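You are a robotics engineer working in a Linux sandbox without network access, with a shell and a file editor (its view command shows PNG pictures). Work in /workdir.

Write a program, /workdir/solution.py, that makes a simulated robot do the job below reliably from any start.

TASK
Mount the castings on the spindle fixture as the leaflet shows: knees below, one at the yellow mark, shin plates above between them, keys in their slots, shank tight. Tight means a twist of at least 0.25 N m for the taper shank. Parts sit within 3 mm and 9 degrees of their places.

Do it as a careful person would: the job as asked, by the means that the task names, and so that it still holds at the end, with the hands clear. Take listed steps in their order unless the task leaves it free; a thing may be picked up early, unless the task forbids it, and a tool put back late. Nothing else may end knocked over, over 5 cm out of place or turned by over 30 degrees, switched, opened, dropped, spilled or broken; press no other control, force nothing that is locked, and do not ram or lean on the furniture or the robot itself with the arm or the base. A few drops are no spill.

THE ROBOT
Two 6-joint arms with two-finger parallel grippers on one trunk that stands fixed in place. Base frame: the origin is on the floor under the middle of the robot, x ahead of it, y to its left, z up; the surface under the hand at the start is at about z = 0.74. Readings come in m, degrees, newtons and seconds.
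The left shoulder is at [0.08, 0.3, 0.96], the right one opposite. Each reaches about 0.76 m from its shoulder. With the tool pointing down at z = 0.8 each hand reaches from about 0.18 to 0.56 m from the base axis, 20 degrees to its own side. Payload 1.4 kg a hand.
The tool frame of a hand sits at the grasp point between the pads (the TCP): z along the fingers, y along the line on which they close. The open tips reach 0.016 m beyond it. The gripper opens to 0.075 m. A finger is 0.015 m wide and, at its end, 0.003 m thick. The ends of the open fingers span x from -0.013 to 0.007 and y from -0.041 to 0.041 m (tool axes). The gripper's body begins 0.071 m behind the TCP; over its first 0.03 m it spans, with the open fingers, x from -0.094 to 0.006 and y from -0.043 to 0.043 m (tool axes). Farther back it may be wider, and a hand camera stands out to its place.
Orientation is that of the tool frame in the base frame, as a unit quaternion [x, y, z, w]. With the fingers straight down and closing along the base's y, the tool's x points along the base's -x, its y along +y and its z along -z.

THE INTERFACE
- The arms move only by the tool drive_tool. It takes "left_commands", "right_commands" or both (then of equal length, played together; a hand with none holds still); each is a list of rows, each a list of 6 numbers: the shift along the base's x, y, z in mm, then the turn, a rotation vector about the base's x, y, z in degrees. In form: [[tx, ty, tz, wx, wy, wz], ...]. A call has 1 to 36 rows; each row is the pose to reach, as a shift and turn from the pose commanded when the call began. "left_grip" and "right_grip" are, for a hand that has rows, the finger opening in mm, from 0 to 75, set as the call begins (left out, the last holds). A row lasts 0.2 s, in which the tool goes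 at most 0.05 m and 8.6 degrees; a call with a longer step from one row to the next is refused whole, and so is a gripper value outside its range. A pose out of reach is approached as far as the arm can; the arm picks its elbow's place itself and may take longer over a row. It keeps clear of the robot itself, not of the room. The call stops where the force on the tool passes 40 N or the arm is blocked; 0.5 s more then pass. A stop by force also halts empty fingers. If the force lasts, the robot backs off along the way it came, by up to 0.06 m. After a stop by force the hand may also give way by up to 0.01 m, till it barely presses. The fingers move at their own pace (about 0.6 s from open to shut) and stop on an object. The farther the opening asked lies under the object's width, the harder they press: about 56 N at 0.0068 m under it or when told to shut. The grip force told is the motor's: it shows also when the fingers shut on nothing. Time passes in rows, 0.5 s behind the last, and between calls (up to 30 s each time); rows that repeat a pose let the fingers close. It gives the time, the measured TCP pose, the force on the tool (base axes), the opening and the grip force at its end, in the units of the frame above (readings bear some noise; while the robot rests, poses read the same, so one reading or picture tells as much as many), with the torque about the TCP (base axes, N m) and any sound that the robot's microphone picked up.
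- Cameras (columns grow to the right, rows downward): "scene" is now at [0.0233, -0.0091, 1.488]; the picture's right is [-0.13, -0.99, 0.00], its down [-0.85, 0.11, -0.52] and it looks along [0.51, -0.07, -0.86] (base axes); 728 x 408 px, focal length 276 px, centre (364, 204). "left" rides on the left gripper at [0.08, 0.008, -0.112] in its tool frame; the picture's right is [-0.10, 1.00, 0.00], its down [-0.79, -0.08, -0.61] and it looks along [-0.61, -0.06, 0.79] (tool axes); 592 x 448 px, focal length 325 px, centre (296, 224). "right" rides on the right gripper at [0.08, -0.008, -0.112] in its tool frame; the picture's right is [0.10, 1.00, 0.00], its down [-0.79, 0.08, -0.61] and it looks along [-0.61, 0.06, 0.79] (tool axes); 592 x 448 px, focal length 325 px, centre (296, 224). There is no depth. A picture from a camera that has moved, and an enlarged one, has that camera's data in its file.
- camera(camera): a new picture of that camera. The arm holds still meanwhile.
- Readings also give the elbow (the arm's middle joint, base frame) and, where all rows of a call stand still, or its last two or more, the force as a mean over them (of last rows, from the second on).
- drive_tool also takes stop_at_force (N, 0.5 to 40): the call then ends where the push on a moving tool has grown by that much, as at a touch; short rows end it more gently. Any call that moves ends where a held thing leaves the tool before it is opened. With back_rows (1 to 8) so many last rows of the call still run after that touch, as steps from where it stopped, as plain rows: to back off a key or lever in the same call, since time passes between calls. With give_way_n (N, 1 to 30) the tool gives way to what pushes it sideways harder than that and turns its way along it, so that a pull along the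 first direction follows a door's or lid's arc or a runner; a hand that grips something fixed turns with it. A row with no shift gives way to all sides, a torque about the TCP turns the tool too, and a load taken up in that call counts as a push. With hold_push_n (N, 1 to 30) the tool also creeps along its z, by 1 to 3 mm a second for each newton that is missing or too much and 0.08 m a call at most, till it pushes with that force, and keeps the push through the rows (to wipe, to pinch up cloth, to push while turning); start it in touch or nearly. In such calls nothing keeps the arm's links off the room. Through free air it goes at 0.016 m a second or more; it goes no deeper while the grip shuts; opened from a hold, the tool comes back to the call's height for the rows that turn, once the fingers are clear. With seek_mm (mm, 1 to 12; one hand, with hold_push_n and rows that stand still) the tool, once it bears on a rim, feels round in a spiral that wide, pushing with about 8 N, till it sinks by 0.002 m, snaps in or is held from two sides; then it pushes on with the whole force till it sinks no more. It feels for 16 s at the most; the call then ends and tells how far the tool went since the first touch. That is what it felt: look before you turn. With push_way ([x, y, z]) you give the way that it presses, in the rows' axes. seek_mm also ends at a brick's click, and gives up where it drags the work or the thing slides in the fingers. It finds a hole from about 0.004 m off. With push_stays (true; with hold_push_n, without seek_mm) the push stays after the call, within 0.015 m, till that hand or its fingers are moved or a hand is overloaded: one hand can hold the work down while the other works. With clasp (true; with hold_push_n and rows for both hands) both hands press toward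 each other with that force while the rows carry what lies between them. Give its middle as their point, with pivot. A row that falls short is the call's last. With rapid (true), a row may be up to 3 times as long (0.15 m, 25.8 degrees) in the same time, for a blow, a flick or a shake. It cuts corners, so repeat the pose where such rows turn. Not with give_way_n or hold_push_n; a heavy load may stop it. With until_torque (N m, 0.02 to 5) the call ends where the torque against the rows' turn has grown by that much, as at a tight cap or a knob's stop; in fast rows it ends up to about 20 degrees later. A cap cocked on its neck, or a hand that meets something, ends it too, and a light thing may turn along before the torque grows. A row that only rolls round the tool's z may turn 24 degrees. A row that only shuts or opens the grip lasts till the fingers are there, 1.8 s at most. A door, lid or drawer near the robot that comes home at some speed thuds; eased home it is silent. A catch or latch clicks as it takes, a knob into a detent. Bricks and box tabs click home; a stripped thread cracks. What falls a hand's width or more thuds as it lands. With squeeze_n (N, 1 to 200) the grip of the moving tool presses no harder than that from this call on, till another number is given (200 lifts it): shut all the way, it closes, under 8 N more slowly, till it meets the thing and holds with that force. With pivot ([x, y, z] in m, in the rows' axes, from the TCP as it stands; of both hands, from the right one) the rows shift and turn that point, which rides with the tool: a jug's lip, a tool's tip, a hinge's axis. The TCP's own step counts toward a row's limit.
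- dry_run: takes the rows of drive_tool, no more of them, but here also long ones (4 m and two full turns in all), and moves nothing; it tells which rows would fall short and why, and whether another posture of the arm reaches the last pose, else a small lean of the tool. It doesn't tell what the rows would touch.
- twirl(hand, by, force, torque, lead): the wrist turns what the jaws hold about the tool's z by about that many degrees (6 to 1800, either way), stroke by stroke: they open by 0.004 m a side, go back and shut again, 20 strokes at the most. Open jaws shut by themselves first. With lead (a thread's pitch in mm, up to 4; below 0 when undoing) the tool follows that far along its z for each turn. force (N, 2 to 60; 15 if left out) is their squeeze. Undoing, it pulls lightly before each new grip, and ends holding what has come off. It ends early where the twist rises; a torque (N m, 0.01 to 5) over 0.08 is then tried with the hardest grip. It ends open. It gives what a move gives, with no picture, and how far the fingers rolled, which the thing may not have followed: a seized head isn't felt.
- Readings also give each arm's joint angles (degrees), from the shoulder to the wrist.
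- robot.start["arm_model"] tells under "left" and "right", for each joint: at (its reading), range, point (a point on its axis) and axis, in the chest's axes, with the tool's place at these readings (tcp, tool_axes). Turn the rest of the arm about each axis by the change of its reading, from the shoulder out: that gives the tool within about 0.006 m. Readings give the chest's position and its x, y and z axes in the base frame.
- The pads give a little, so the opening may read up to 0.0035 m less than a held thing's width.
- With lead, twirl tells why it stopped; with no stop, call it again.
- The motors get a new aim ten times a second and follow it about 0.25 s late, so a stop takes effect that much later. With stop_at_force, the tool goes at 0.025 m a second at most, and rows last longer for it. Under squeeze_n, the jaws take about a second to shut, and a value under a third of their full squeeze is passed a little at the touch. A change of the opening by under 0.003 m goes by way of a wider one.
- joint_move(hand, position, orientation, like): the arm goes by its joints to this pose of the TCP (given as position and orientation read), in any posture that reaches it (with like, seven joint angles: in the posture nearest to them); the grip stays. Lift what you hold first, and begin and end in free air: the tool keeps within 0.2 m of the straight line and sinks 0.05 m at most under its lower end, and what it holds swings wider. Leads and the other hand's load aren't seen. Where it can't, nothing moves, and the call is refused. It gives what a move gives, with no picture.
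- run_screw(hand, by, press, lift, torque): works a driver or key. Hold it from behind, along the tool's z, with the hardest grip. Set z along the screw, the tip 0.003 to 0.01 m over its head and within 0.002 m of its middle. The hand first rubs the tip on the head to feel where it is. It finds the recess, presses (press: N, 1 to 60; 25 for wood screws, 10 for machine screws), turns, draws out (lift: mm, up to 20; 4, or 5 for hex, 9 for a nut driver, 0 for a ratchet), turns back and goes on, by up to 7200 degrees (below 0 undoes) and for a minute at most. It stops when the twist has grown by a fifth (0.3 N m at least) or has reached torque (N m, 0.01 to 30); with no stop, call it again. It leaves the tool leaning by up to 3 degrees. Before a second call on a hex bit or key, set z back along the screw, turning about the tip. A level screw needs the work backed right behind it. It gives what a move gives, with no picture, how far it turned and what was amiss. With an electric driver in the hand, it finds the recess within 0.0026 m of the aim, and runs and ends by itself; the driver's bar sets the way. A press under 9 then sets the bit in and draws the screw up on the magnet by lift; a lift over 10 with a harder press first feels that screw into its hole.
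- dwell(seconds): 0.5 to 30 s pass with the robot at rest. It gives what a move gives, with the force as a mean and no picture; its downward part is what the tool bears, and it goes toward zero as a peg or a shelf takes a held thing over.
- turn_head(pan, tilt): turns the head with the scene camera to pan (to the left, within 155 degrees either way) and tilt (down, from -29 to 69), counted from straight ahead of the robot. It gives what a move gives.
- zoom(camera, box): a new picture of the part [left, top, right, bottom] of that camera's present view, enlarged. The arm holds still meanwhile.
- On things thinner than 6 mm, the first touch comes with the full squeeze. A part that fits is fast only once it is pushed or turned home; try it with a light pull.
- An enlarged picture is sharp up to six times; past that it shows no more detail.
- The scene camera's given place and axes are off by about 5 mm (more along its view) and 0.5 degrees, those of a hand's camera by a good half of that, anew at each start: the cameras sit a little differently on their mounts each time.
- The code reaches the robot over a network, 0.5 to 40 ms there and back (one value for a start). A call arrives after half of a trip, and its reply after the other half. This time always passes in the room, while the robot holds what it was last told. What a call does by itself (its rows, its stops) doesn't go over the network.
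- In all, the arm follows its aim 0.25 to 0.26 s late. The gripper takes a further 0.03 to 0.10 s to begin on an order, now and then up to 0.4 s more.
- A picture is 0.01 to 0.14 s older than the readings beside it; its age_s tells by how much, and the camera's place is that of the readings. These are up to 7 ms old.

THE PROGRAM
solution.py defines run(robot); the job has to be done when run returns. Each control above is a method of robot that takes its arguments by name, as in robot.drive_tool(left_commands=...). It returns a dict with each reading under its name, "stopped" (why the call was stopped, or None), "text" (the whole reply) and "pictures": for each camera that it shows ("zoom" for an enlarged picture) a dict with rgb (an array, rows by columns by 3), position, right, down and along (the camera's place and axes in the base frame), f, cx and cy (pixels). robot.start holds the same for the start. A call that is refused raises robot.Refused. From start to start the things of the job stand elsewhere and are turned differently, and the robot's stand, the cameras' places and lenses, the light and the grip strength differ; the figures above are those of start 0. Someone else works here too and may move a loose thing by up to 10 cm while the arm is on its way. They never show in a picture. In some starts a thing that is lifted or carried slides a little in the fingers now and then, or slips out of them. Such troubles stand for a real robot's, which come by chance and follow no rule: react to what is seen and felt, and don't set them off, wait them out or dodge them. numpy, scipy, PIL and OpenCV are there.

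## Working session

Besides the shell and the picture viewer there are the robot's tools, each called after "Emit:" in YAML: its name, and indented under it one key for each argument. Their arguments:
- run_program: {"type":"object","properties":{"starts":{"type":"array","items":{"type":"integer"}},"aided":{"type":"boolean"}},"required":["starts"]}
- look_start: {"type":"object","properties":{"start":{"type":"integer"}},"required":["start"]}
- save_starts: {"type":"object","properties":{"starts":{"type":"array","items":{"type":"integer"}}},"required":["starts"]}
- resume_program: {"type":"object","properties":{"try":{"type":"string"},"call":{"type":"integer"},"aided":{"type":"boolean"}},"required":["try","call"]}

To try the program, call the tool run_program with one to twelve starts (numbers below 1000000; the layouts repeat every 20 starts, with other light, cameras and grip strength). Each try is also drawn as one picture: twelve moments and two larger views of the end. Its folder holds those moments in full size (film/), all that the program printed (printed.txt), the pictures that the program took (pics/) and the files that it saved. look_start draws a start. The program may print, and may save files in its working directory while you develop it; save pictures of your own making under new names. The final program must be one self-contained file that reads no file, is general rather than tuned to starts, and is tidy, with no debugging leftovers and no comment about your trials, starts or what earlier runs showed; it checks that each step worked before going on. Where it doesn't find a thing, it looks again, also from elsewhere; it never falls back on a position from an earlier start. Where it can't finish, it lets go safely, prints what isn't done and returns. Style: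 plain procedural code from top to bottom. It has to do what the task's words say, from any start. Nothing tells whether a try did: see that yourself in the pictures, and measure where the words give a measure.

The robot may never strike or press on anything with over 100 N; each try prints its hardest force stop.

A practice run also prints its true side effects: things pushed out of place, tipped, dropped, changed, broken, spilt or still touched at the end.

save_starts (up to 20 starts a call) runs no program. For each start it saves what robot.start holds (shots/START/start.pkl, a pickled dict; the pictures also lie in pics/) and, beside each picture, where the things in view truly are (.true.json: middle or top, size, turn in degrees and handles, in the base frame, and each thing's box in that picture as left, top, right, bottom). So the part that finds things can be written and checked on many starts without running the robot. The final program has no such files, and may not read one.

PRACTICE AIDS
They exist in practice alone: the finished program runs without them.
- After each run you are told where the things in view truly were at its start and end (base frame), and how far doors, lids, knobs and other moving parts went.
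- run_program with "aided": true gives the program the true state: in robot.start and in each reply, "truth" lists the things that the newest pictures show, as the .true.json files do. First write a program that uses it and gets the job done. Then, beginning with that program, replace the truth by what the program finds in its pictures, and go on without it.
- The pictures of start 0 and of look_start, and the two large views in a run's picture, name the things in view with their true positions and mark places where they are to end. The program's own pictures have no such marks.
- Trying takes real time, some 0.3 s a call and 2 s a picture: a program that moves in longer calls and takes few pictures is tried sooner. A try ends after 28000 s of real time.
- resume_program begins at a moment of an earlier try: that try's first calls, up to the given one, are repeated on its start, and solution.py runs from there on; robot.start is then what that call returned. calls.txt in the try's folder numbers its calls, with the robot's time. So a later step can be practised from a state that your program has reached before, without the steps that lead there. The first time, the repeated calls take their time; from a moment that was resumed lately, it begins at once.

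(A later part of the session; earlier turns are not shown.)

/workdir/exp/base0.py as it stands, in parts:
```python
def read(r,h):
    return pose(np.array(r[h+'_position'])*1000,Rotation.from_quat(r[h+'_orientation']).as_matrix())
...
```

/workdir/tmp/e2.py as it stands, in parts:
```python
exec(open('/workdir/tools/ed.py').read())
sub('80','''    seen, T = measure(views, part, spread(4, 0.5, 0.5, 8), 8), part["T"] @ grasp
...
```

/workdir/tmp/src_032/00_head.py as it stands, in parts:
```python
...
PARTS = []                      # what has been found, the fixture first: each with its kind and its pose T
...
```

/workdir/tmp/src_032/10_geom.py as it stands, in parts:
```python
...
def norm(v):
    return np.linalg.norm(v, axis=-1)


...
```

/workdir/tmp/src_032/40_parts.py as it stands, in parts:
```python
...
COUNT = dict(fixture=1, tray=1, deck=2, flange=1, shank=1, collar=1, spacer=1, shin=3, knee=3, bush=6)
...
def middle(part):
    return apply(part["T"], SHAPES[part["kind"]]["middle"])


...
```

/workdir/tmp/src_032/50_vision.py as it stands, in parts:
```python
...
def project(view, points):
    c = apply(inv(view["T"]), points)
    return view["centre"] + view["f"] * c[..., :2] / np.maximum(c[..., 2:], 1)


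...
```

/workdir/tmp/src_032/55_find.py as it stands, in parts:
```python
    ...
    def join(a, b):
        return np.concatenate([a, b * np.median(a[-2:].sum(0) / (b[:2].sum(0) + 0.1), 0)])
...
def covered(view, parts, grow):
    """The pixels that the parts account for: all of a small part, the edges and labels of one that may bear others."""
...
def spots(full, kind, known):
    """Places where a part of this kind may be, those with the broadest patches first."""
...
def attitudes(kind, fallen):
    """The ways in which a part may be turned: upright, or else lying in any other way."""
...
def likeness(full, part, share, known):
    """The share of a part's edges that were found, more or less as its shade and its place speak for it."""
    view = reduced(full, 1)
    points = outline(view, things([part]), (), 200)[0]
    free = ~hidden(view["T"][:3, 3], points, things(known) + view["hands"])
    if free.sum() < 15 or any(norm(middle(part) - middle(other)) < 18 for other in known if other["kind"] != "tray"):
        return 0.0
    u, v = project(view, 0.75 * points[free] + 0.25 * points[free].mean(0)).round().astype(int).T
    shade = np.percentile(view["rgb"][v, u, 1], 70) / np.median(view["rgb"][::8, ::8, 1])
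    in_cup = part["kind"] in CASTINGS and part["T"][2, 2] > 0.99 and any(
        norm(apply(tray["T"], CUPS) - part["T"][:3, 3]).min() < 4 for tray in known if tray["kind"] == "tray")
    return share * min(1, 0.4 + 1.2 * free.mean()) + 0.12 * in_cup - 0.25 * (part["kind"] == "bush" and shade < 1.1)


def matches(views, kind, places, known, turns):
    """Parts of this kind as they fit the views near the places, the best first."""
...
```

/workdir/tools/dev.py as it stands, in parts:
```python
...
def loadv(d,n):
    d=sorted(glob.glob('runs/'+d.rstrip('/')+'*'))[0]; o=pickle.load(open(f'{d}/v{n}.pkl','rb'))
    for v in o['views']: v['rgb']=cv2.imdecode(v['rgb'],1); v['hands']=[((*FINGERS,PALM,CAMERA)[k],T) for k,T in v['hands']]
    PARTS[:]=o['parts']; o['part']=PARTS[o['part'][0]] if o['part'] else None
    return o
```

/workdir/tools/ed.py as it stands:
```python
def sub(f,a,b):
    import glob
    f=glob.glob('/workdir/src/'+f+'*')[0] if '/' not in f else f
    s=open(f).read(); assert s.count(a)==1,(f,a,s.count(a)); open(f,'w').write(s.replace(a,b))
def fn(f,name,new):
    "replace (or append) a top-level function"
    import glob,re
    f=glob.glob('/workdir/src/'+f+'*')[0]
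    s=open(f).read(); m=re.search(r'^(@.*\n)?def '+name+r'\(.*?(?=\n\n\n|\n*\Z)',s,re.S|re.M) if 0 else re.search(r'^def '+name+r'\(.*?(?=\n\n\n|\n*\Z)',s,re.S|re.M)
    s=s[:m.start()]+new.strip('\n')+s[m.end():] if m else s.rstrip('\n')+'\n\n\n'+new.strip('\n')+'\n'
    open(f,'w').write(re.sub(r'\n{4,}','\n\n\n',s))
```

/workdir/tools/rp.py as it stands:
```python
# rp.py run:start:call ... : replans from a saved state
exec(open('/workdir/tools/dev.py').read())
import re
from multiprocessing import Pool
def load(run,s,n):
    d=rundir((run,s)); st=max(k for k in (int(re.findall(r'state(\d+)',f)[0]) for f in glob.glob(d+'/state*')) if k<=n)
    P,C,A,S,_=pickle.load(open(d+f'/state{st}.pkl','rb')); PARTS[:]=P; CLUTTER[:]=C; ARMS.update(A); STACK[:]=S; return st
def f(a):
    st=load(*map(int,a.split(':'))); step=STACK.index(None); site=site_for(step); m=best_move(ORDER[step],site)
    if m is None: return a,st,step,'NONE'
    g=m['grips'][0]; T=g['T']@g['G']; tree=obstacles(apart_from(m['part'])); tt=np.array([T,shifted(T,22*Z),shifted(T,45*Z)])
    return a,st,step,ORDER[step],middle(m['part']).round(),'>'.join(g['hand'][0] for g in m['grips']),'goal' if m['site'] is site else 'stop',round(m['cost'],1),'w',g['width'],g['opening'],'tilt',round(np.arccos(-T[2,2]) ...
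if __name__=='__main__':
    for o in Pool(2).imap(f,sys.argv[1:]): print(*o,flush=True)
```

```bash
cd /workdir && cat > tmp/t32.py <<'E'
exec(open('/workdir/tools/rp.py').read().split("if __name__")[0])
for n in (23,60,118,272,303,311,313,342,362):
    st=load(32,88,n); print(st,[(middle(p).round().astype(int).tolist(),'M' if p.get('mounted') else '') for p in PARTS if p['kind']=='bush'])
E
timeout 100 python3 tmp/t32.py | head; grep MOVE runs/032_start88/log.txt | cut -c1-120 | head -18; cat tools/lay.py | head -20; python3 - <<'E'
import json,glob
for f in glob.glob('/workdir/shots/8/pics/*scene*.true.json')+glob.glob('/workdir/shots/8/*scene*.true.json'):
    t=json.load(open(f)); 
    t=t if isinstance(t,list) else t.get('things',t)
    for k in t: print(str(k)[:150])
E
```

```text
23 [([443, 507, 757], ''), ([367, 397, 757], ''), ([318, 91, 757], ''), ([629, 86, 757], ''), ([382, 40, 757], ''), ([354, -490, 757], '')]
54 [([443, 507, 757], ''), ([367, 397, 757], ''), ([318, 91, 757], ''), ([629, 86, 757], ''), ([382, 40, 757], ''), ([354, -490, 757], '')]
118 [([443, 507, 757], ''), ([367, 397, 757], ''), ([318, 91, 757], ''), ([546, -54, 789], 'M'), ([544, 65, 789], 'M'), ([354, -490, 757], '')]
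272 [([443, 507, 757], ''), ([367, 397, 757], ''), ([442, 6, 789], 'M'), ([544, -55, 789], 'M'), ([546, 64, 789], 'M'), ([354, -490, 757], '')]
303 [([443, 507, 757], ''), ([367, 397, 757], ''), ([442, 6, 789], 'M'), ([545, -55, 789], 'M'), ([546, 64, 789], 'M'), ([354, -490, 757], '')]
303 [([443, 507, 757], ''), ([367, 397, 757], ''), ([442, 6, 789], 'M'), ([545, -55, 789], 'M'), ([546, 64, 789], 'M'), ([354, -490, 757], '')]
313 [([443, 507, 757], ''), ([367, 397, 757], ''), ([442, 6, 789], 'M'), ([545, -55, 789], 'M'), ([546, 64, 789], 'M'), ([648, -14, 757], '')]
342 [([579, 6, 879], 'M'), ([442, 6, 789], 'M'), ([544, -55, 789], 'M'), ([546, 64, 789], 'M'), ([648, -14, 757], ''), ([388, 450, 757], '')]
362 [([579, 5, 879], 'M'), ([442, 6, 789], 'M'), ([544, -55, 789], 'M'), ([546, 64, 789], 'M'), ([648, -14, 757], ''), ([476, 64, 879], 'M')]
23 47 MOVE 0 deck r goal 1.68 17.8 [ 583.9 -239.9 751.9] tilt 45.0
62 115 MOVE 1 bush l goal 0.66 19.0 [382.4 40.3 756.6] tilt 45.0
82 149 MOVE 2 bush l stop 6.17 24.0 [628.7 85.9 756.5] tilt 35.0
97 176 MOVE 2 bush r goal 0.14 19.0 [375.7 -3.6 758.1] tilt 55.05
118 221 MOVE 3 bush l goal 0.35 19.0 [318.3 91.5 756.9] tilt 4.94
146 269 MOVE 4 knee l goal 2.39 48.0 [577.9 365. 781.7] tilt 25.1
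168 305 MOVE 5 knee l stop 5.71 48.0 [546.5 195.9 781.7] tilt 4.5
193 366 MOVE 5 knee r goal 1.19 48.0 [444.1 3.9 821.9] tilt 60.28
214 402 MOVE 6 knee l goal 0.09 50.6 [562.5 280. 781.3] tilt 30.16
246 449 MOVE 7 spacer r goal 0.18 28 [596.8 -96.8 772. ] tilt 57.5
272 485 MOVE 8 deck r goal 1.7 17.8 [ 423.8 -454.1 751.4] tilt 35.0
311 561 MOVE 9 bush l goal 1.61 24.0 [367.1 397. 757.1] tilt 45.0
320 573 MOVE 9 bush l goal 3.36 24.0 [442.6 506.8 756.9] tilt 45.0
342 613 MOVE 10 bush l goal 0.63 19.0 [388.3 449.7 757.1] tilt 20.11
388 685 MOVE 11 bush r>l goal 26.13 19.0 [652.5 -9.4 754.6] tilt 39.95
442 766 MOVE 11 bush l>r goal 9.49 24.0 [367.8 163.6 759.2] tilt 54.95
489 852 MOVE 12 shin l goal 0.65 59.0 [479. 368.2 770.3] tilt 45.65
510 885 MOVE 13 shin l goal 0.04 59.0 [483.5 294.4 771. ] tilt 20.07
import json,pickle
for s in range(20):
    T={}
    for c in('scene','left','right'):
        for t in json.load(open(f'shots/{s}/pics/000_{c}.true.json'))['things']:
            T[(t['name'],tuple(t.get('centre',t.get('top',[]))))]=t
    st=pickle.load(open(f'shots/{s}/start.pkl','rb'))
    p=st['pictures']['scene']
    print('==',s,len(T),'cam',p['position'],p['f'],st['head pan, tilt'],st['chest position'],st['left_position'])
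    by={}
    for (n,c),t in sorted(T.items()):
        by.setdefault((n,tuple(t['size'])),[]).append(f"({c[0]*1000:.0f},{c[1]*1000:.0f},{c[2]*1000:.0f} y{t['yaw']:.0f}"+(f" T{t['tilt']}" if t['tilt']>3 else '')+')')
    for k,v in by.items(): print('  ',k[0],[int(x*1000) for x in k[1]],' '.join(v))
{'name': 'star deck', 'centre': [0.551, -0.25, 0.752], 'size': [0.159, 0.137, 0.025], 'yaw': -101.0, 'tilt': 0, 'foot_top_z': [0.74, 0.765], 'box': [4
{'name': 'socket bush', 'centre': [0.354, 0.388, 0.757], 'size': [0.024, 0.019, 0.034], 'yaw': 38.0, 'tilt': 0, 'foot_top_z': [0.74, 0.774], 'box': [1
{'name': 'small knee casting', 'centre': [0.564, 0.357, 0.781], 'size': [0.051, 0.049, 0.066], 'yaw': -109.0, 'tilt': 2, 'foot_top_z': [0.747, 0.815]}
{'name': 'socket bush', 'centre': [0.371, 0.034, 0.757], 'size': [0.024, 0.019, 0.034], 'yaw': 34.0, 'tilt': 0, 'foot_top_z': [0.74, 0.774], 'box': [3
{'name': 'small knee casting', 'centre': [0.549, 0.273, 0.781], 'size': [0.051, 0.049, 0.066], 'yaw': -101.0, 'tilt': 1, 'foot_top_z': [0.747, 0.815],
{'name': 'socket bush', 'centre': [0.638, -0.015, 0.757], 'size': [0.024, 0.019, 0.034], 'yaw': -110.0, 'tilt': 0, 'foot_top_z': [0.74, 0.774], 'box':
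{'name': 'small knee casting', 'centre': [0.534, 0.189, 0.781], 'size': [0.051, 0.049, 0.066], 'yaw': -93.0, 'tilt': 1, 'foot_top_z': [0.747, 0.815], 
{'name': 'star deck', 'centre': [0.416, -0.455, 0.752], 'size': [0.159, 0.137, 0.025], 'yaw': 174.0, 'tilt': 0, 'foot_top_z': [0.74, 0.765], 'box': [5
{'name': 'socket bush', 'centre': [0.428, 0.497, 0.757], 'size': [0.024, 0.019, 0.034], 'yaw': -18.0, 'tilt': 0, 'foot_top_z': [0.74, 0.774], 'box': [
{'name': 'small shin plate', 'centre': [0.465, 0.361, 0.77], 'size': [0.059, 0.037, 0.044], 'yaw': 158.0, 'tilt': 0, 'foot_top_z': [0.748, 0.792], 'bo
{'name': 'socket bush', 'centre': [0.307, 0.085, 0.757], 'size': [0.024, 0.019, 0.034], 'yaw': 121.0, 'tilt': 0, 'foot_top_z': [0.74, 0.774], 'box': [
{'name': 'small shin plate', 'centre': [0.47, 0.287, 0.77], 'size': [0.059, 0.037, 0.044], 'yaw': -101.0, 'tilt': 0, 'foot_top_z': [0.748, 0.792], 'bo
{'name': 'socket bush', 'centre': [0.615, 0.081, 0.757], 'size': [0.024, 0.019, 0.034], 'yaw': -121.0, 'tilt': 0, 'foot_top_z': [0.74, 0.774], 'box': 
{'name': 'small shin plate', 'centre': [0.455, 0.203, 0.77], 'size': [0.059, 0.037, 0.044], 'yaw': -93.0, 'tilt': 0, 'foot_top_z': [0.748, 0.792], 'bo
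{'name': 'spacer tube', 'centre': [0.585, -0.1, 0.772], 'size': [0.028, 0.028, 0.065], 'yaw': 176.0, 'tilt': 0, 'foot_top_z': [0.74, 0.805], 'box': [3
{'name': 'collar', 'centre': [0.378, -0.11, 0.751], 'size': [0.042, 0.042, 0.022], 'yaw': 155.0, 'tilt': 0, 'foot_top_z': [0.74, 0.762], 'box': [396, 
```

```bash
cd /workdir && cat tools/v.py | head -30; timeout 100 python3 tools/v.py 032_start88 1 0 1500 2>&1 | head
```

```text
# v.py run n[,n..] [crop] [size]: overlays (green = measured part, red = before, cyan = others)
exec(open('/workdir/tools/dev.py').read())
crop=float(sys.argv[3]) if len(sys.argv)>3 else 0; size=int(sys.argv[4]) if len(sys.argv)>4 else 400; ims=[]
if os.path.exists('tmp/a.png'): os.remove('tmp/a.png')
for n in sys.argv[2].split(','):
    o=loadv(sys.argv[1],n); p=o['part']
    for v in o['views']:
        im=v['rgb'][:,:,::-1].copy(); M=np.array([[1.,0,0],[0,1,0]])
        if crop and p:
            q=project(v,apply(p['T'],SHAPES[p['kind']]['corners'])); c=(q.min(0)+q.max(0))/2; s=size/crop/(q.max(0)-q.min(0)).max(); M=np.array([[s,0,size/2-s*c[0]],[0,s,size/2-s*c[1]]])
            im=cv2.warpAffine(im,M,(size,size),flags=cv2.INTER_CUBIC)
        rest=things(apart_from(p)); me=moved(o['D'],things([p])) if p else []
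        for th,ot,col in ((rest,me+v['hands'],(255,255,0)),(v['hands'],rest+me,(255,0,255)),(me,rest+v['hands'],(0,255,0))):
            if th and len(sys.argv)<6:
                for u,w in (project(v,outline(v,th,ot,6000)[0])@M[:,:2].T+M[:,2]).round().astype(int):
                    if 0<=w<im.shape[0] and 0<=u<im.shape[1]: im[w,u]=col
        cv2.putText(im,n,(3,14),0,0.5,(0,255,255),1); ims.append(im)
sheet(ims,4 if crop else 2)
```

View /workdir/tmp/a.png

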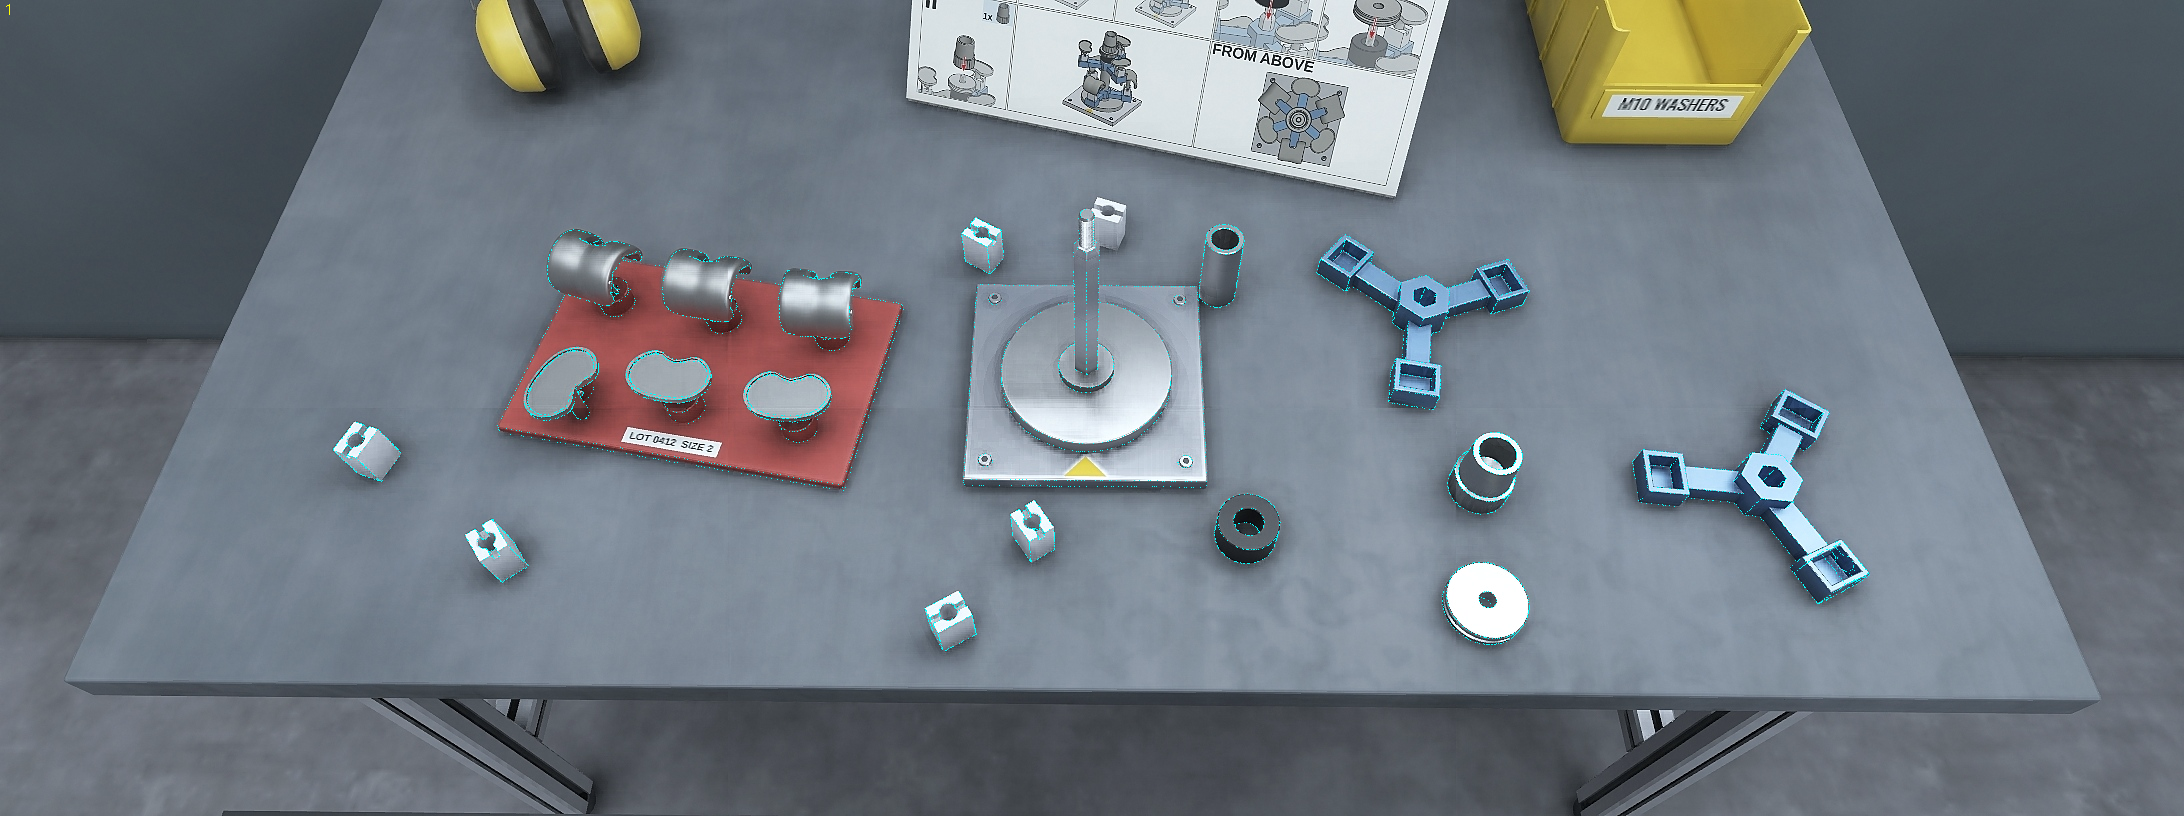

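```bash
cd /workdir && cat src/40_parts.py | sed -n 55,110p; cat tools/dev.py | head -70; cat exp/devrun.py | head -70
```

```text
    half = loft([first, *sections, last])
    half = half[(half[..., 1] > 0).any(1)]
    return [half[:, ::-1], half * (1, -1, 1), *stem_pieces([(5, 60)])]


def shin_pieces():
    """A plate with its notch towards +x, on a keyed stem."""
    r = np.array([13.1, 14.25, 15.8, 19.8, 23.9, 25.6, 27.3, 28.6, 29.6, 29.5, 28.9, 27.6, 25.9, 24, 22.1, 20.65, 19.5, 18.75, 18.5])
    r, a = np.r_[r, r[-2:0:-1]], np.arange(36) * 10 * RAD
    edge = np.c_[r * np.cos(a) - 0.95, r * np.sin(a)]
    rim = edge - 2 * unit(np.roll(edge, -1, 0) - np.roll(edge, 1, 0))[:, ::-1] * (1, -1)
    layers = ((edge * 0, 39.7), (edge, 39.7), (edge, 44), (rim, 44), (rim, 42.8), (rim * 0, 42.8))
    return [loft([np.c_[points, np.full(36, z)] for points, z in layers]), *stem_pieces([(5, 28.5), (6.8, 39.7)])]


POCKET_RADIUS, CUP_DEPTH = 69.0, 15
CUPS = [(x, y, 8) for x in (-40, 40) for y in (-85, 0, 85)]
MARK = np.array([-76.0, 0, 10])
SHAPES = dict(fixture=solid(fixture_pieces(), 1.6), tray=solid(tray_pieces(), 2), deck=solid(deck_pieces()),
              bush=solid(bush_pieces(), 0.8), knee=solid(knee_pieces(), 1, 180), shin=solid(shin_pieces(), 0.8),
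              spacer=solid(ring(10.4, 14, 65, 0), 0.8), collar=solid(ring(10.3, 21, 22, 0), 0.8),
              flange=solid(ring(5.8, 27, 11, 0), 0.8),
              shank=solid([lathe([(5.4, 0), (20.7, 0), (20.7, 19.5), (18.3, 20), (16.3, 50), (12.5, 50), (12.5, 22), (5.4, 22), (5.4, 0)])], 0.8))
SHAPES["fixture"]["labels"] = box((-85, -12, 9), (-64, 12, 10))
SHAPES["tray"]["labels"] = np.r_[box((-80, -40, 7), (-63, 40, 8)), box((63, -40, 7), (80, 40, 8))]
COUNT = dict(fixture=1, tray=1, deck=2, flange=1, shank=1, collar=1, spacer=1, shin=3, knee=3, bush=6)
WEIGHT = dict(deck=2.1, flange=1.5, shank=2.5, collar=0.1, spacer=1.1, shin=0.4, knee=1.5, bush=0.0)
SEEN = dict.fromkeys(COUNT, 0.42) | dict(tray=0.3, knee=0.36, shin=0.38)     # the least share of its edges that a part shows
CASTINGS, ROUND = ("knee", "shin"), ("spacer", "collar", "flange", "shank")


def symmetries(kind):
    """The motions that leave a part as it is."""
    count = dict(fixture=1, tray=2, deck=3, bush=2, knee=1, shin=1).get(kind, 24)
    turns = np.array([turn(Z, 360 * k / count) for k in range(count)])
    flip = turn(X, 180, 2 * SHAPES[kind]["middle"])
    return np.r_[turns, flip @ turns] if kind in ("spacer", "collar", "flange") else turns


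def things(parts):
    return [(SHAPES[part["kind"]], part["T"]) for part in parts]


def middle(part):
    return apply(part["T"], SHAPES[part["kind"]]["middle"])


def apart_from(*parts):
    return [other for other in PARTS if not any(other is part for part in parts)]


import os
os.environ['OPENBLAS_NUM_THREADS']='1'
import glob,pickle,sys,os,time
os.chdir('/workdir')
for f in sorted(glob.glob('src/*.py')): exec(compile(open(f).read(),f,'exec'))
np.set_printoptions(precision=2,suppress=True,linewidth=170)
def rundir(n): return glob.glob(f'runs/{n:03d}_*')[0] if isinstance(n,int) else glob.glob('runs/%03d_start%d'%n)[0]
def loadlog(n):
    d=rundir(n); f=open(d+'/log.pkl','rb'); L=[]
    try:
        while 1: L.append(pickle.load(f))
    except Exception: pass
    files=sorted([x for x in glob.glob(d+'/pics/*.png')],key=lambda x:int(os.path.basename(x).split('_')[0]))
    first=int(os.path.basename(files[0]).split('_')[0]) if L[0][3]['pictures'] else -1
    for k,p in L[0][3]['pictures'].items(): p['file']=d+f'/pics/{first:03d}_{k}.png'
    files=[x for x in files if int(os.path.basename(x).split('_')[0])!=first]
    for e in L[1:]:
        for k,p in e[3]['pictures'].items(): p['file']=files.pop(0) if files else None
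    return L
def mkview(p):
    return dict(rgb=cv2.imread(p['file'])[:,:,::-1].copy() if 'rgb' not in p else p['rgb'],f=p['f'],centre=np.array([p['cx'],p['cy']])-0.5,levels={},hands=[],
       T=pose(np.array(p['position'])*1000,Rotation.from_matrix(np.array([p['right'],p['down'],p['along']]).T).as_matrix()))
def rd(r,h): return pose(np.array(r[h+'_position'])*1000,Rotation.from_quat(r[h+'_orientation']).as_matrix())
def views(n):
    V={}
    for k,name,kw,r,dt in loadlog(n):
        if 'left_position' in r: state=r; hist=(hist if k else [])+[r]
        for c,p in r['pictures'].items():
            v=mkview(p); v['reply']=r; v['state']=state; v['hist']=hist; v['call']=k; v['cam']=kw.get('camera',c); i=int(os.path.basename(p['file']).split('_')[0]); V[i if k else c]=v
    return V
def draw(v,things,others=(),crop=None,size=440,col=(0,255,0),text=None):
    P,W=outline(v,things,others,3000); px=project(v,P); im=v['rgb'][:,:,::-1]
    if crop and len(px):
        c=(px.min(0)+px.max(0))/2; h=(px.max(0)-px.min(0)).max()/2*crop; s=size/2/h
        im=cv2.warpAffine(im,np.array([[s,0,size/2-s*c[0]],[0,s,size/2-s*c[1]]]),(size,size),flags=cv2.INTER_CUBIC); px=(px-c)*s+size/2
    im=im.copy()
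    for u,w in px.round().astype(int):
        if 0<=w<im.shape[0] and 0<=u<im.shape[1]: im[w,u]=col
    if text: cv2.putText(im,text,(3,14),0,0.5,(0,255,255),1)
    return im
def sheet(ims,cols,out='tmp/a.png'):
    H=max(i.shape[0] for i in ims);W=max(i.shape[1] for i in ims);cols=min(cols,len(ims));rows=(len(ims)+cols-1)//cols
    M=np.zeros((rows*H,cols*W,3),np.uint8)
    for k,i in enumerate(ims): M[(k//cols)*H:(k//cols)*H+i.shape[0],(k%cols)*W:(k%cols)*W+i.shape[1]]=i
    cv2.imwrite(out,M)
def back(v,px,z):
    d=v['T'][:3,:3]@np.r_[(np.array(px)-v['centre'])/v['f'],1]; o=v['T'][:3,3]; return o+d*(z-o[2])/d[2]
def mosaic(n):
    V=views(n); T=[V[i] for i in V if isinstance(i,int)][1:7]
    return dict(T[0],rgb=np.vstack([np.hstack([t['rgb'] for t in T[k:k+3]]) for k in (0,3)]),levels={}),T
SURV=[(9,s) for s in range(12)]+[(10,s) for s in (13,15,16,17)]
def mosaic(n):
    V=views(n); return stitched([V[i] for i in V if isinstance(i,int)][1:7])
def yaw(T): return np.arctan2(T[1,0],T[0,0])/RAD
def desc(p): return '(%.0f,%.0f,%.0f y%.0f t%.0f)%.2f'%(*middle(p),yaw(p['T']),np.arccos(min(p['T'][2,2],1))/RAD,p.get('score',0))
cv2.setNumThreads(1)
VERB=[0]
def log(*a,**k):
    if VERB[0]: print(*[round(x,2) if isinstance(x,float) else x for x in a])
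def loadv(d,n):
    d=sorted(glob.glob('runs/'+d.rstrip('/')+'*'))[0]; o=pickle.load(open(f'{d}/v{n}.pkl','rb'))
    for v in o['views']: v['rgb']=cv2.imdecode(v['rgb'],1); v['hands']=[((*FINGERS,PALM,CAMERA)[k],T) for k,T in v['hands']]
    PARTS[:]=o['parts']; o['part']=PARTS[o['part'][0]] if o['part'] else None
    return o
# development wrapper: logs, checkpoints, resume
import pickle, time as _time, traceback, os
np.set_printoptions(precision=1,suppress=True,linewidth=170)
class Halt(Exception): pass
class Rec:
    def __init__(s,robot,n):
        s.r=robot; s.start=robot.start; s.Refused=robot.Refused; s.f=open('log.pkl','wb'); s.n=n; s.t=robot.start.get('time_s',0); s.put('start',{},robot.start,0); s.last=robot.start; s.truth=None
    def put(s,name,kw,out,dt):
        o=dict(out); o['pictures']={k:{a:b for a,b in v.items() if a!='rgb'} for k,v in out.get('pictures',{}).items()}
        pickle.dump((s.n,name,kw,o,dt),s.f); s.f.flush()
    def __getattr__(s,name):
        def call(**kw):
            t=_time.time(); s.n+=1; out=getattr(s.r,name)(**kw); s.put(name,kw,out,_time.time()-t); s.t=out.get('time_s',s.t)
            if 'left_position' in out: s.last=out
            if out.get('truth'): s.truth=out['truth']
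            if out['stopped'] or 'out of reach' in out['text'] or 'ound' in out['text']: log('!!',name,str(out['stopped'])[:80],[l for l in out['text'].split('\n') if not l.startswith(('left','right','chest','time','head','stop'))])
            return out
        return call
_R=[None]; _LOG=open('log.txt','w'); _N=[0]
def _draw(v,th,others,crop,size=300):
    P,W=outline(v,th,others,1500); px=project(v,P); im=np.clip(v['rgb'][:,:,::-1],0,255).astype('u1')
    if crop is not None:
        q=project(v,crop); c=(q.min(0)+q.max(0))/2; h=(q.max(0)-q.min(0)).max()/2*1.6; s=size/2/h
        im=cv2.warpAffine(im,np.array([[s,0,size/2-s*c[0]],[0,s,size/2-s*c[1]]]),(size,size),flags=cv2.INTER_CUBIC); px=(px-c)*s+size/2
    im=im.copy()
    for u,w in px.round().astype(int):
        if 0<=w<im.shape[0] and 0<=u<im.shape[1]: im[w,u]=(0,255,0)
    return im
def log(*a,views=None,part=None,D=np.eye(4)):
    tag=''
    if views:
        _N[0]+=1; tag=' #%d'%_N[0]
        pickle.dump(dict(views=[dict(v,rgb=cv2.imencode('.jpg',np.clip(v['rgb'],0,255).astype('u1'),[1,97])[1],levels={},hands=[([k for k,s in enumerate((*FINGERS,PALM,CAMERA)) if s is h[0]][0],h[1]) for h in v['hands']]) for v in views],
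            parts=[dict(kind=p['kind'],T=p['T'],mounted=p.get('mounted')) for p in PARTS],part=[k for k,p in enumerate(PARTS) if p is part],D=D),open('v%d.pkl'%_N[0],'wb'))
    line=' '.join(str(round(float(x),2)) if isinstance(x,(float,np.floating)) else ' '.join(str(x).split()) for x in a)
    print(_R[0].n,'%.0f'%_R[0].t,line+tag,file=_LOG,flush=True)
def checkpoint(robot):
    for h in HANDS: ARMS[h]['lens']['levels']={}
    pickle.dump((PARTS,CLUTTER,ARMS,STACK,robot.start),open('state%d.pkl'%robot.n,'wb')); log('checkpoint')
    _N.append(0)
    if robot.n>1150 or sum(map(bool,STACK))>=UNTIL or len(_N)>MOVES+1 or os.path.exists('/workdir/STOP'): raise Halt
_run,_prepare=run,prepare
def prepare(robot):
    if not RESUME: return _prepare(robot)
    P,C,A,S,robot.start=pickle.load(open(RESUME[0],'rb')); PARTS[:]=P; CLUTTER[:]=C; ARMS.update(A); STACK[:len(S)]=S
    for k in DECKS:
        if STACK[k]: c=STACK[k]['T']@symmetries('deck'); STACK[k]['T']=c[nearest(c,site_for(k)['T'])]
    return True
def run(robot):
    _R[0]=Rec(robot,RESUME[1] if RESUME else 0); t=_time.time()
    try: _run(_R[0])
    except Halt: pass
    except Exception: log(traceback.format_exc()); print(traceback.format_exc()[-900:])
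    log('END',sum(map(bool,STACK)),'real',_time.time()-t,'cpu',_time.process_time()); print('stack',sum(map(bool,STACK)))
```

```bash
cd /workdir && cat src/45_hand.py; sed -n 25,51p src/30_mesh.py
```

```text
# ---------------------------------------------------------------- the gripper (tool axes) and the room it needs

def finger_piece():
    stations = ((-68, 5.8, -94, 23.5, 3), (-54, 5.9, -94, 23.5, 3), (-50, 6, -75, 23.3, 3), (-29, 6.2, -44, 14.25, 1.8),
                (-13, 6.35, -30, 7.3, 1), (-2, 6.5, -19.5, 5.2, 0.1), (13, 6.65, -6, 2.4, 0), (16, 4.6, -4, 0.8, 0))
    rings = [[(front, thick, z), (back, thick, z), (back, inner, z), (front, 0, z)] for z, front, back, thick, inner in stations]
    return loft([[np.mean(rings[0], 0)] * 4, *rings, [np.mean(rings[-1], 0)] * 4])


FINGERS = solid([finger_piece()]), solid([(finger_piece() * (1, -1, 1))[:, ::-1]])
PALM = solid([box((-94, -43, -86), (6, 43, -68)), box((-92, -14, -108), (-70, 14, -85)),
              lathe([(0, -150), (28, -150), (28, -86)], 12) - (44, 0, 0)], 3)
CAMERA = solid([apply(turn(Y, -38, (84, 0, -117)), box((-14, -20, -14), (14, 20, 14))),
                apply(turn(Y, -8, (30, 0, -125)), box((-50, -8, -5), (50, 8, 5)))], 3)
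FINGER_POINTS = np.r_[thinned(FINGERS[0]["skin"][FINGERS[0]["skin"][:, 2] > -20], 6), thinned(FINGERS[0]["skin"], 16)]
BODY_POINTS = np.r_[thinned(PALM["skin"], 17), thinned(CAMERA["skin"], 13)]
FINGER_PROBES = FINGER_POINTS, thinned(FINGERS[0]["skin"], 4.5)
BODY_PROBES = BODY_POINTS, thinned(np.r_[PALM["skin"], CAMERA["skin"]], 7)
ARM_RADIUS = 40
BALL = ARM_RADIUS * unit(np.random.default_rng(0).normal(size=(60, 3)))
STAND = np.concatenate([list(itertools.product(range(-2, 179, 10), range(-440, 441, 10), [852])),
                        *(centre + 68 * unit(np.random.default_rng(k).normal(size=(250, 3))) for k, centre in enumerate(
                            [(60, y, z) for y in (-300, 300) for z in (900, 940, 980)] + [(-70, 0, z) for z in range(900, 1400, 70)]))])


def gripper_things(T, opening):
    return [(FINGERS[0], T @ pose(Y * opening / 2)), (FINGERS[1], T @ pose(-Y * opening / 2)), (PALM, T)]


def placed(T, points):
    return points @ T[..., :3, :3].swapaxes(-1, -2) + T[..., None, :3, 3]


def finger_points(opening):
    points = FINGER_POINTS + Y * np.asarray(opening)[..., None, None] / 2
    return np.concatenate([points, points * (1, -1, 1)], -2)


def hand_points(opening=75):
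    return np.r_[finger_points(opening), BODY_POINTS]


def arm_points(hand, T):
    return np.r_[apply(T, hand_points()), (arm_line(hand, T)[:, None] + BALL).reshape(-1, 3)]


def obstacles(parts, *more):
    return cKDTree(np.concatenate([*(apply(T, shape["skin"]) for shape, T in things(parts)), STAND, *CLUTTER, *more]), balanced_tree=False)


def gap(poses, probes, tree, most):
    """How far a body keeps from the obstacles and the table in each pose. Where it comes close, its finer probes are used."""
    gaps, close = np.zeros(len(poses)), np.ones(len(poses), bool)
    for points in probes:
        at = placed(poses[close], points)
        gaps[close] = np.minimum(tree.query(at, distance_upper_bound=most)[0].min(-1), at[..., 2].min(-1) - TABLE + 4).clip(max=most)
        close, most = (gaps > 1.5) & (gaps < 13), 13
    return gaps


def clearances(hand, tools, opening, tree, most=20):
    """The gaps that the fingers and the rest of the arm keep, for tool poses."""
    fingers = np.array([tools, tools * (1, -1, 1, 1)])
    fingers[..., 3] += fingers[..., 1] * np.reshape(opening, (-1, 1)) / 2
    line = arm_line(hand, tools)
    arm = np.minimum(tree.query(line, distance_upper_bound=ARM_RADIUS + most)[0], line[..., 2] - TABLE + 4).min(-1) - ARM_RADIUS
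    return np.minimum(*(gap(T, FINGER_PROBES, tree, most) for T in fingers)), np.minimum(gap(tools, BODY_PROBES, tree, most), arm)


    return points[np.unique(np.floor(points / step), axis=0, return_index=True)[1]]


def solid(pieces, step=1.2, crease=38):
    """A shape: its triangles, points on its skin, and points on its edges with the two faces that meet there."""
    faces = np.concatenate(pieces)
    normal = np.cross(faces[:, 1] - faces[:, 0], faces[:, 2] - faces[:, 0])
    real, random = norm(normal) > 1e-6, np.random.default_rng(0)
    patches = np.repeat(faces, np.ceil(norm(normal) / 5).astype(int), 0)
    skin = np.einsum("ij,ijk->ik", random.dirichlet((1, 1, 1), len(patches)), patches)
    faces, normal = faces[real], unit(normal[real])
    corners, index = np.unique(faces.reshape(-1, 3).round(4) + 0.0, axis=0, return_inverse=True)
    index = index.reshape(-1, 3)
    sides = np.sort(np.stack([index, np.roll(index, -1, 1)], 2).reshape(-1, 2), 1)
    order = np.lexsort(sides.T)
    twin = np.flatnonzero((sides[order[1:]] == sides[order[:-1]]).all(1))
    one, other = normal[order[twin] // 3], normal[order[twin + 1] // 3]
    a, b = corners[sides[order[twin]].T]
    flat = (one * other).sum(1)
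    sharp = flat < np.cos(crease * RAD)
    count = np.floor(norm(b - a) / step + random.random(len(a))).astype(int) * (flat < 0.99999)
    edge = np.repeat(np.arange(len(a)), count)
    along = (np.arange(len(edge)) - (np.cumsum(count) - count)[edge] + 0.5) / count[edge]
    middle = (corners.min(0) + corners.max(0)) / 2
    return dict(faces=faces, normal=normal, corners=corners, middle=middle, radius=norm(corners - middle).max(),
                points=a[edge] + (b - a)[edge] * along[:, None], way=unit(b - a)[edge],
                one=one[edge], other=other[edge], sharp=sharp[edge], skin=thinned(np.r_[corners, skin], 3))
```

```bash
cd /workdir && cat > tmp/t33.py <<'E'
exec(open('/workdir/tools/dev.py').read())
from multiprocessing import Pool
def f(d):
    o=loadv(d,1); view=o['views'][0]; view['rgb']=view['rgb'].astype('f4')
    known=[p for p in PARTS if p['kind']!='bush']
    places=spots(view,'bush',known)[:30]; out=[]
    for p in matches([view],'bush',places,known,attitudes('bush',False)):
        if all(norm(middle(p)-middle(q))>20 for q in out): out.append(p)
    return d,len(places),' '.join('(%.0f,%.0f)%.2f'%(*middle(p)[:2],p['score']) for p in out[3:9])
D=[os.path.basename(d) for r in sys.argv[1:] for d in sorted(glob.glob('runs/'+r+'*'))]
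for o in Pool(2).imap(f,D): print(*o,flush=True)
E
timeout 500 python3 tmp/t33.py 032 028 026 025 2>&1 | head -40
```

```text
032_start69 19 (361,63)0.72 (464,214)0.68 (363,262)0.68 (438,-234)0.49 (439,-53)0.25 (490,-44)0.16
032_start70 26 (336,-26)0.68 (409,141)0.67 (386,-42)0.65 (788,376)0.31 (517,-25)0.29 (755,-583)0.28
032_start71 20 (358,345)0.68 (417,122)0.67 (368,44)0.61 (483,-50)0.22 (632,-280)0.19 (608,-266)0.19
032_start82 24 (374,-7)0.67 (482,182)0.66 (416,262)0.64 (740,52)0.39 (877,79)0.38 (618,184)0.25
032_start88 24 (629,86)0.70 (382,40)0.70 (650,-14)0.54 (708,-251)0.40 (499,83)0.34 (436,-77)0.30
032_start89 22 (390,109)0.70 (448,212)0.70 (345,59)0.66 (467,-258)0.28 (424,-56)0.25 (413,-548)0.25
032_start93 25 (556,502)0.73 (329,199)0.70 (329,137)0.69 (727,98)0.47 (818,458)0.14 (473,-163)0.04
032_start95 26 (331,260)0.67 (305,210)0.66 (324,54)0.65 (713,-266)0.37 (751,323)0.27 (817,404)0.19
028_start61 22 (348,124)0.68 (301,211)0.66 (379,24)0.66 (713,191)0.37 (429,-93)0.34 (725,135)0.27
028_start64 18 (388,55)0.70 (343,226)0.70 (445,251)0.68 (557,20)0.37 (507,108)0.30 (814,526)0.09
028_start66 18 (313,36)0.66 (369,180)0.66 (302,89)0.64 (494,-526)0.33 (830,361)0.24 (429,-52)0.18
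028_start68 15 (306,88)0.74 (639,-11)0.73 (371,37)0.72 (700,-249)0.39 (825,414)0.24 (490,10)0.23
028_start69 22 (406,112)0.73 (363,262)0.71 (464,214)0.70 (504,19)0.48 (438,-233)0.47 (843,353)0.22
028_start70 23 (650,-17)0.68 (336,-26)0.67 (386,-42)0.64 (497,-19)0.29 (439,-228)0.26 (788,376)0.24
028_start71 21 (417,122)0.66 (358,346)0.65 (368,44)0.62 (483,-50)0.22 (562,-496)0.16 (856,414)0.12
028_start73 16 (316,143)0.74 (315,205)0.72 (403,148)0.70 (495,-4)0.37 (429,1)0.21 (805,467)0.08
028_start75 19 (424,388)0.72 (327,260)0.71 (301,210)0.69 (591,2)0.34 (748,328)0.26 (422,1)0.25
028_start77 24 (350,312)0.76 (325,113)0.68 (548,-43)0.67 (761,295)0.33 (438,-272)0.32 (368,-26)0.18
026_start40 22 (393,-170)0.61 (392,-110)0.59 (306,-23)0.57 (698,57)0.40 (568,-419)0.37 (557,259)0.31
026_start42 27 (393,204)0.68 (366,-9)0.67 (407,261)0.66 (734,53)0.40 (858,77)0.35 (612,191)0.33
026_start43 13 (746,276)0.73 (345,36)0.72 (361,156)0.68 (518,-2)0.37 (826,405)0.30 (434,-75)0.27
026_start45 30 (280,346)0.69 (356,-105)0.65 (328,89)0.65 (785,315)0.26 (476,-93)0.25 (202,298)0.20
026_start47 17 (425,-152)0.72 (447,-51)0.70 (430,200)0.69 (858,294)0.09 (884,238)0.05 (878,260)0.03
026_start53 22 (406,151)0.64 (318,147)0.64 (318,209)0.60 (465,-139)0.50 (717,108)0.47 (585,322)0.02
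026_start55 28 (305,220)0.73 (367,184)0.70 (325,64)0.65 (718,-255)0.37 (767,346)0.32 (412,10)0.15
026_start56 27 (414,108)0.70 (378,24)0.70 (359,74)0.68 (664,48)0.45 (635,40)0.36 (743,-502)0.28
025_start32 22 (341,125)0.70 (409,-40)0.67 (650,85)0.65 (480,-97)0.41 (510,61)0.39 (434,54)0.21
025_start34 15 (386,464)0.70 (316,278)0.68 (310,80)0.66 (493,4)0.29 (425,-81)0.25 (426,82)0.24
025_start38 30 (370,250)0.70 (358,-83)0.69 (320,288)0.67 (427,-28)0.33 (229,285)0.33 (223,-403)0.33
025_start39 22 (344,-23)0.67 (383,28)0.66 (405,-54)0.64 (722,-231)0.32 (724,-145)0.13 (519,193)0.13
```

```bash
cd /workdir && python3 - <<'E'
exec(open('tools/ed.py').read())
sub('55','''    return share * min(1, 0.4 + 1.2 * free.mean()) + 0.12''','''    new = ~covered(view, known, 3)[tuple(project(view, points[free]).round().astype(int).T[::-1])]
    return share * min(1, 0.4 + 1.2 * new.sum() / len(points)) + 0.12''')
E
cat > tmp/t33.py <<'E'
exec(open('/workdir/tools/dev.py').read())
from multiprocessing import Pool
def f(d):
    o=loadv(d,1); view=o['views'][0]; view['rgb']=view['rgb'].astype('f4'); txt=[]; K=list(COUNT); t=time.time()
    for kind in K[2:]:
        known=[p for p in PARTS if K.index(p['kind'])<K.index(kind)]
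        places=spots(view,kind,known)[:30]; out=[]
        if d=='032_start88' and kind=='bush': places.append(np.array([354,-490,757.]))
        for p in matches([view],kind,places,known,attitudes(kind,False)):
            if all(norm(middle(p)-middle(q))>20 for q in out): out.append(p)
        n=COUNT[kind]; txt.append(kind[:3]+' '+'/'.join('%.0f'%(100*p['score']) for p in out[n-1:n+1]))
    return d,*txt,round(time.time()-t)
D=[os.path.basename(d) for r in sys.argv[1:] for d in sorted(glob.glob('runs/'+r+'*'))]
for o in Pool(2).imap(f,D): print(*o,flush=True)
E
timeout 570 python3 tmp/t33.py 032 028 026 2>&1 | head -40
```

```text
032_start69 dec 79/16 fla 88/38 sha 88/32 col 90/34 spa 78/32 shi 69/31 kne 71/30 bus 68/22 9
032_start70 dec 79/18 fla 83/36 sha 87/31 col 91/33 spa 90/33 shi 82/36 kne 72/33 bus 65/31 9
032_start71 dec 79 fla 86/37 sha 88/37 col 91/41 spa 83/31 shi 70/37 kne 75/42 bus 61/17 8
032_start82 dec 77/76 fla 83/34 sha 89/37 col 89/35 spa 89/32 shi 70/36 kne 52/41 bus 64/39 8
032_start88 dec 79 fla 87/46 sha 90/34 col 90/37 spa 84/35 shi 71/38 kne 78/38 bus 54/40 8
032_start89 dec 79/15 fla 89/38 sha 88/32 col 90/34 spa 84/34 shi 69/35 kne 77/35 bus 66/21 8
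032_start93 dec 79/18 fla 83/37 sha 88/39 col 91/31 spa 86/33 shi 84/32 kne 37/36 bus 69/47 9
032_start95 dec 79 fla 86/42 sha 86/38 col 89/30 spa 89/33 shi 85/30 kne 36/34 bus 65/37 10
028_start61 dec 75/14 fla 84/35 sha 88/28 col 91/34 spa 84/31 shi 84/30 kne 63/45 bus 66/37 9
028_start64 dec 79 fla 84/36 sha 90/31 col 91/36 spa 84/36 shi 82/35 kne 80/32 bus 68/37 8
028_start66 dec 78 fla 88/33 sha 88/36 col 89/32 spa 88/40 shi 81/34 kne 73/33 bus 64/24 8
028_start68 dec 76 fla 88/41 sha 89/31 col 89/34 spa 81/37 shi 73/34 kne 77/46 bus 72/39 8
028_start69 dec 79/15 fla 87/34 sha 88/31 col 90/33 spa 83/33 shi 71/33 kne 74/33 bus 70/42 9
028_start70 dec 79/16 fla 85/34 sha 88/29 col 91/34 spa 90/33 shi 83/36 kne 70/31 bus 64/29 9
028_start71 dec 79 fla 86/39 sha 89/37 col 91/40 spa 84/38 shi 70/36 kne 76/41 bus 62/15 8
028_start73 dec 75 fla 84/36 sha 86/38 col 88/37 spa 80/31 shi 78/30 kne 32/31 bus 70/22 7
028_start75 dec 77 fla 85/35 sha 90/35 col 88/31 spa 89/35 shi 87/29 kne 38/32 bus 69/26 9
028_start77 dec 78/16 fla 84/30 sha 89/30 col 91/34 spa 90/32 shi 83/31 kne 73/33 bus 67/33 9
026_start40 dec 77 fla 88/35 sha 89/29 col 91/35 spa 90/33 shi 84/34 kne 34/32 bus 57/40 10
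026_start42 dec 80/79 fla 85/33 sha 91/37 col 91/36 spa 90/36 shi 79/34 kne 50/36 bus 66/40 10
026_start43 dec 75 fla 83/43 sha 89/36 col 89/36 spa 84/38 shi 62/32 kne 72/43 bus 68/30 8
026_start45 dec 74 fla 82/55 sha 85/51 col 85/56 spa 88/53 shi 72/49 kne 39/33 bus 65/26 9
026_start47 dec 78 fla 81/32 sha 89/39 col 92/37 spa 89/33 shi 67/30 kne 61/33 bus 69/9 8
026_start53 dec 79 fla 85/84 sha 87/37 col 91/32 spa 87/34 shi 83/33 kne 39/31 bus 60/47 9
026_start55 dec 79 fla 83/35 sha 89/34 col 90/33 spa 91/35 shi 86/32 kne 41/37 bus 65/37 9
026_start56 dec 81/79 fla 84/39 sha 89/36 col 89/37 spa 91/37 shi 71/37 kne 45/40 bus 68/45 9
```

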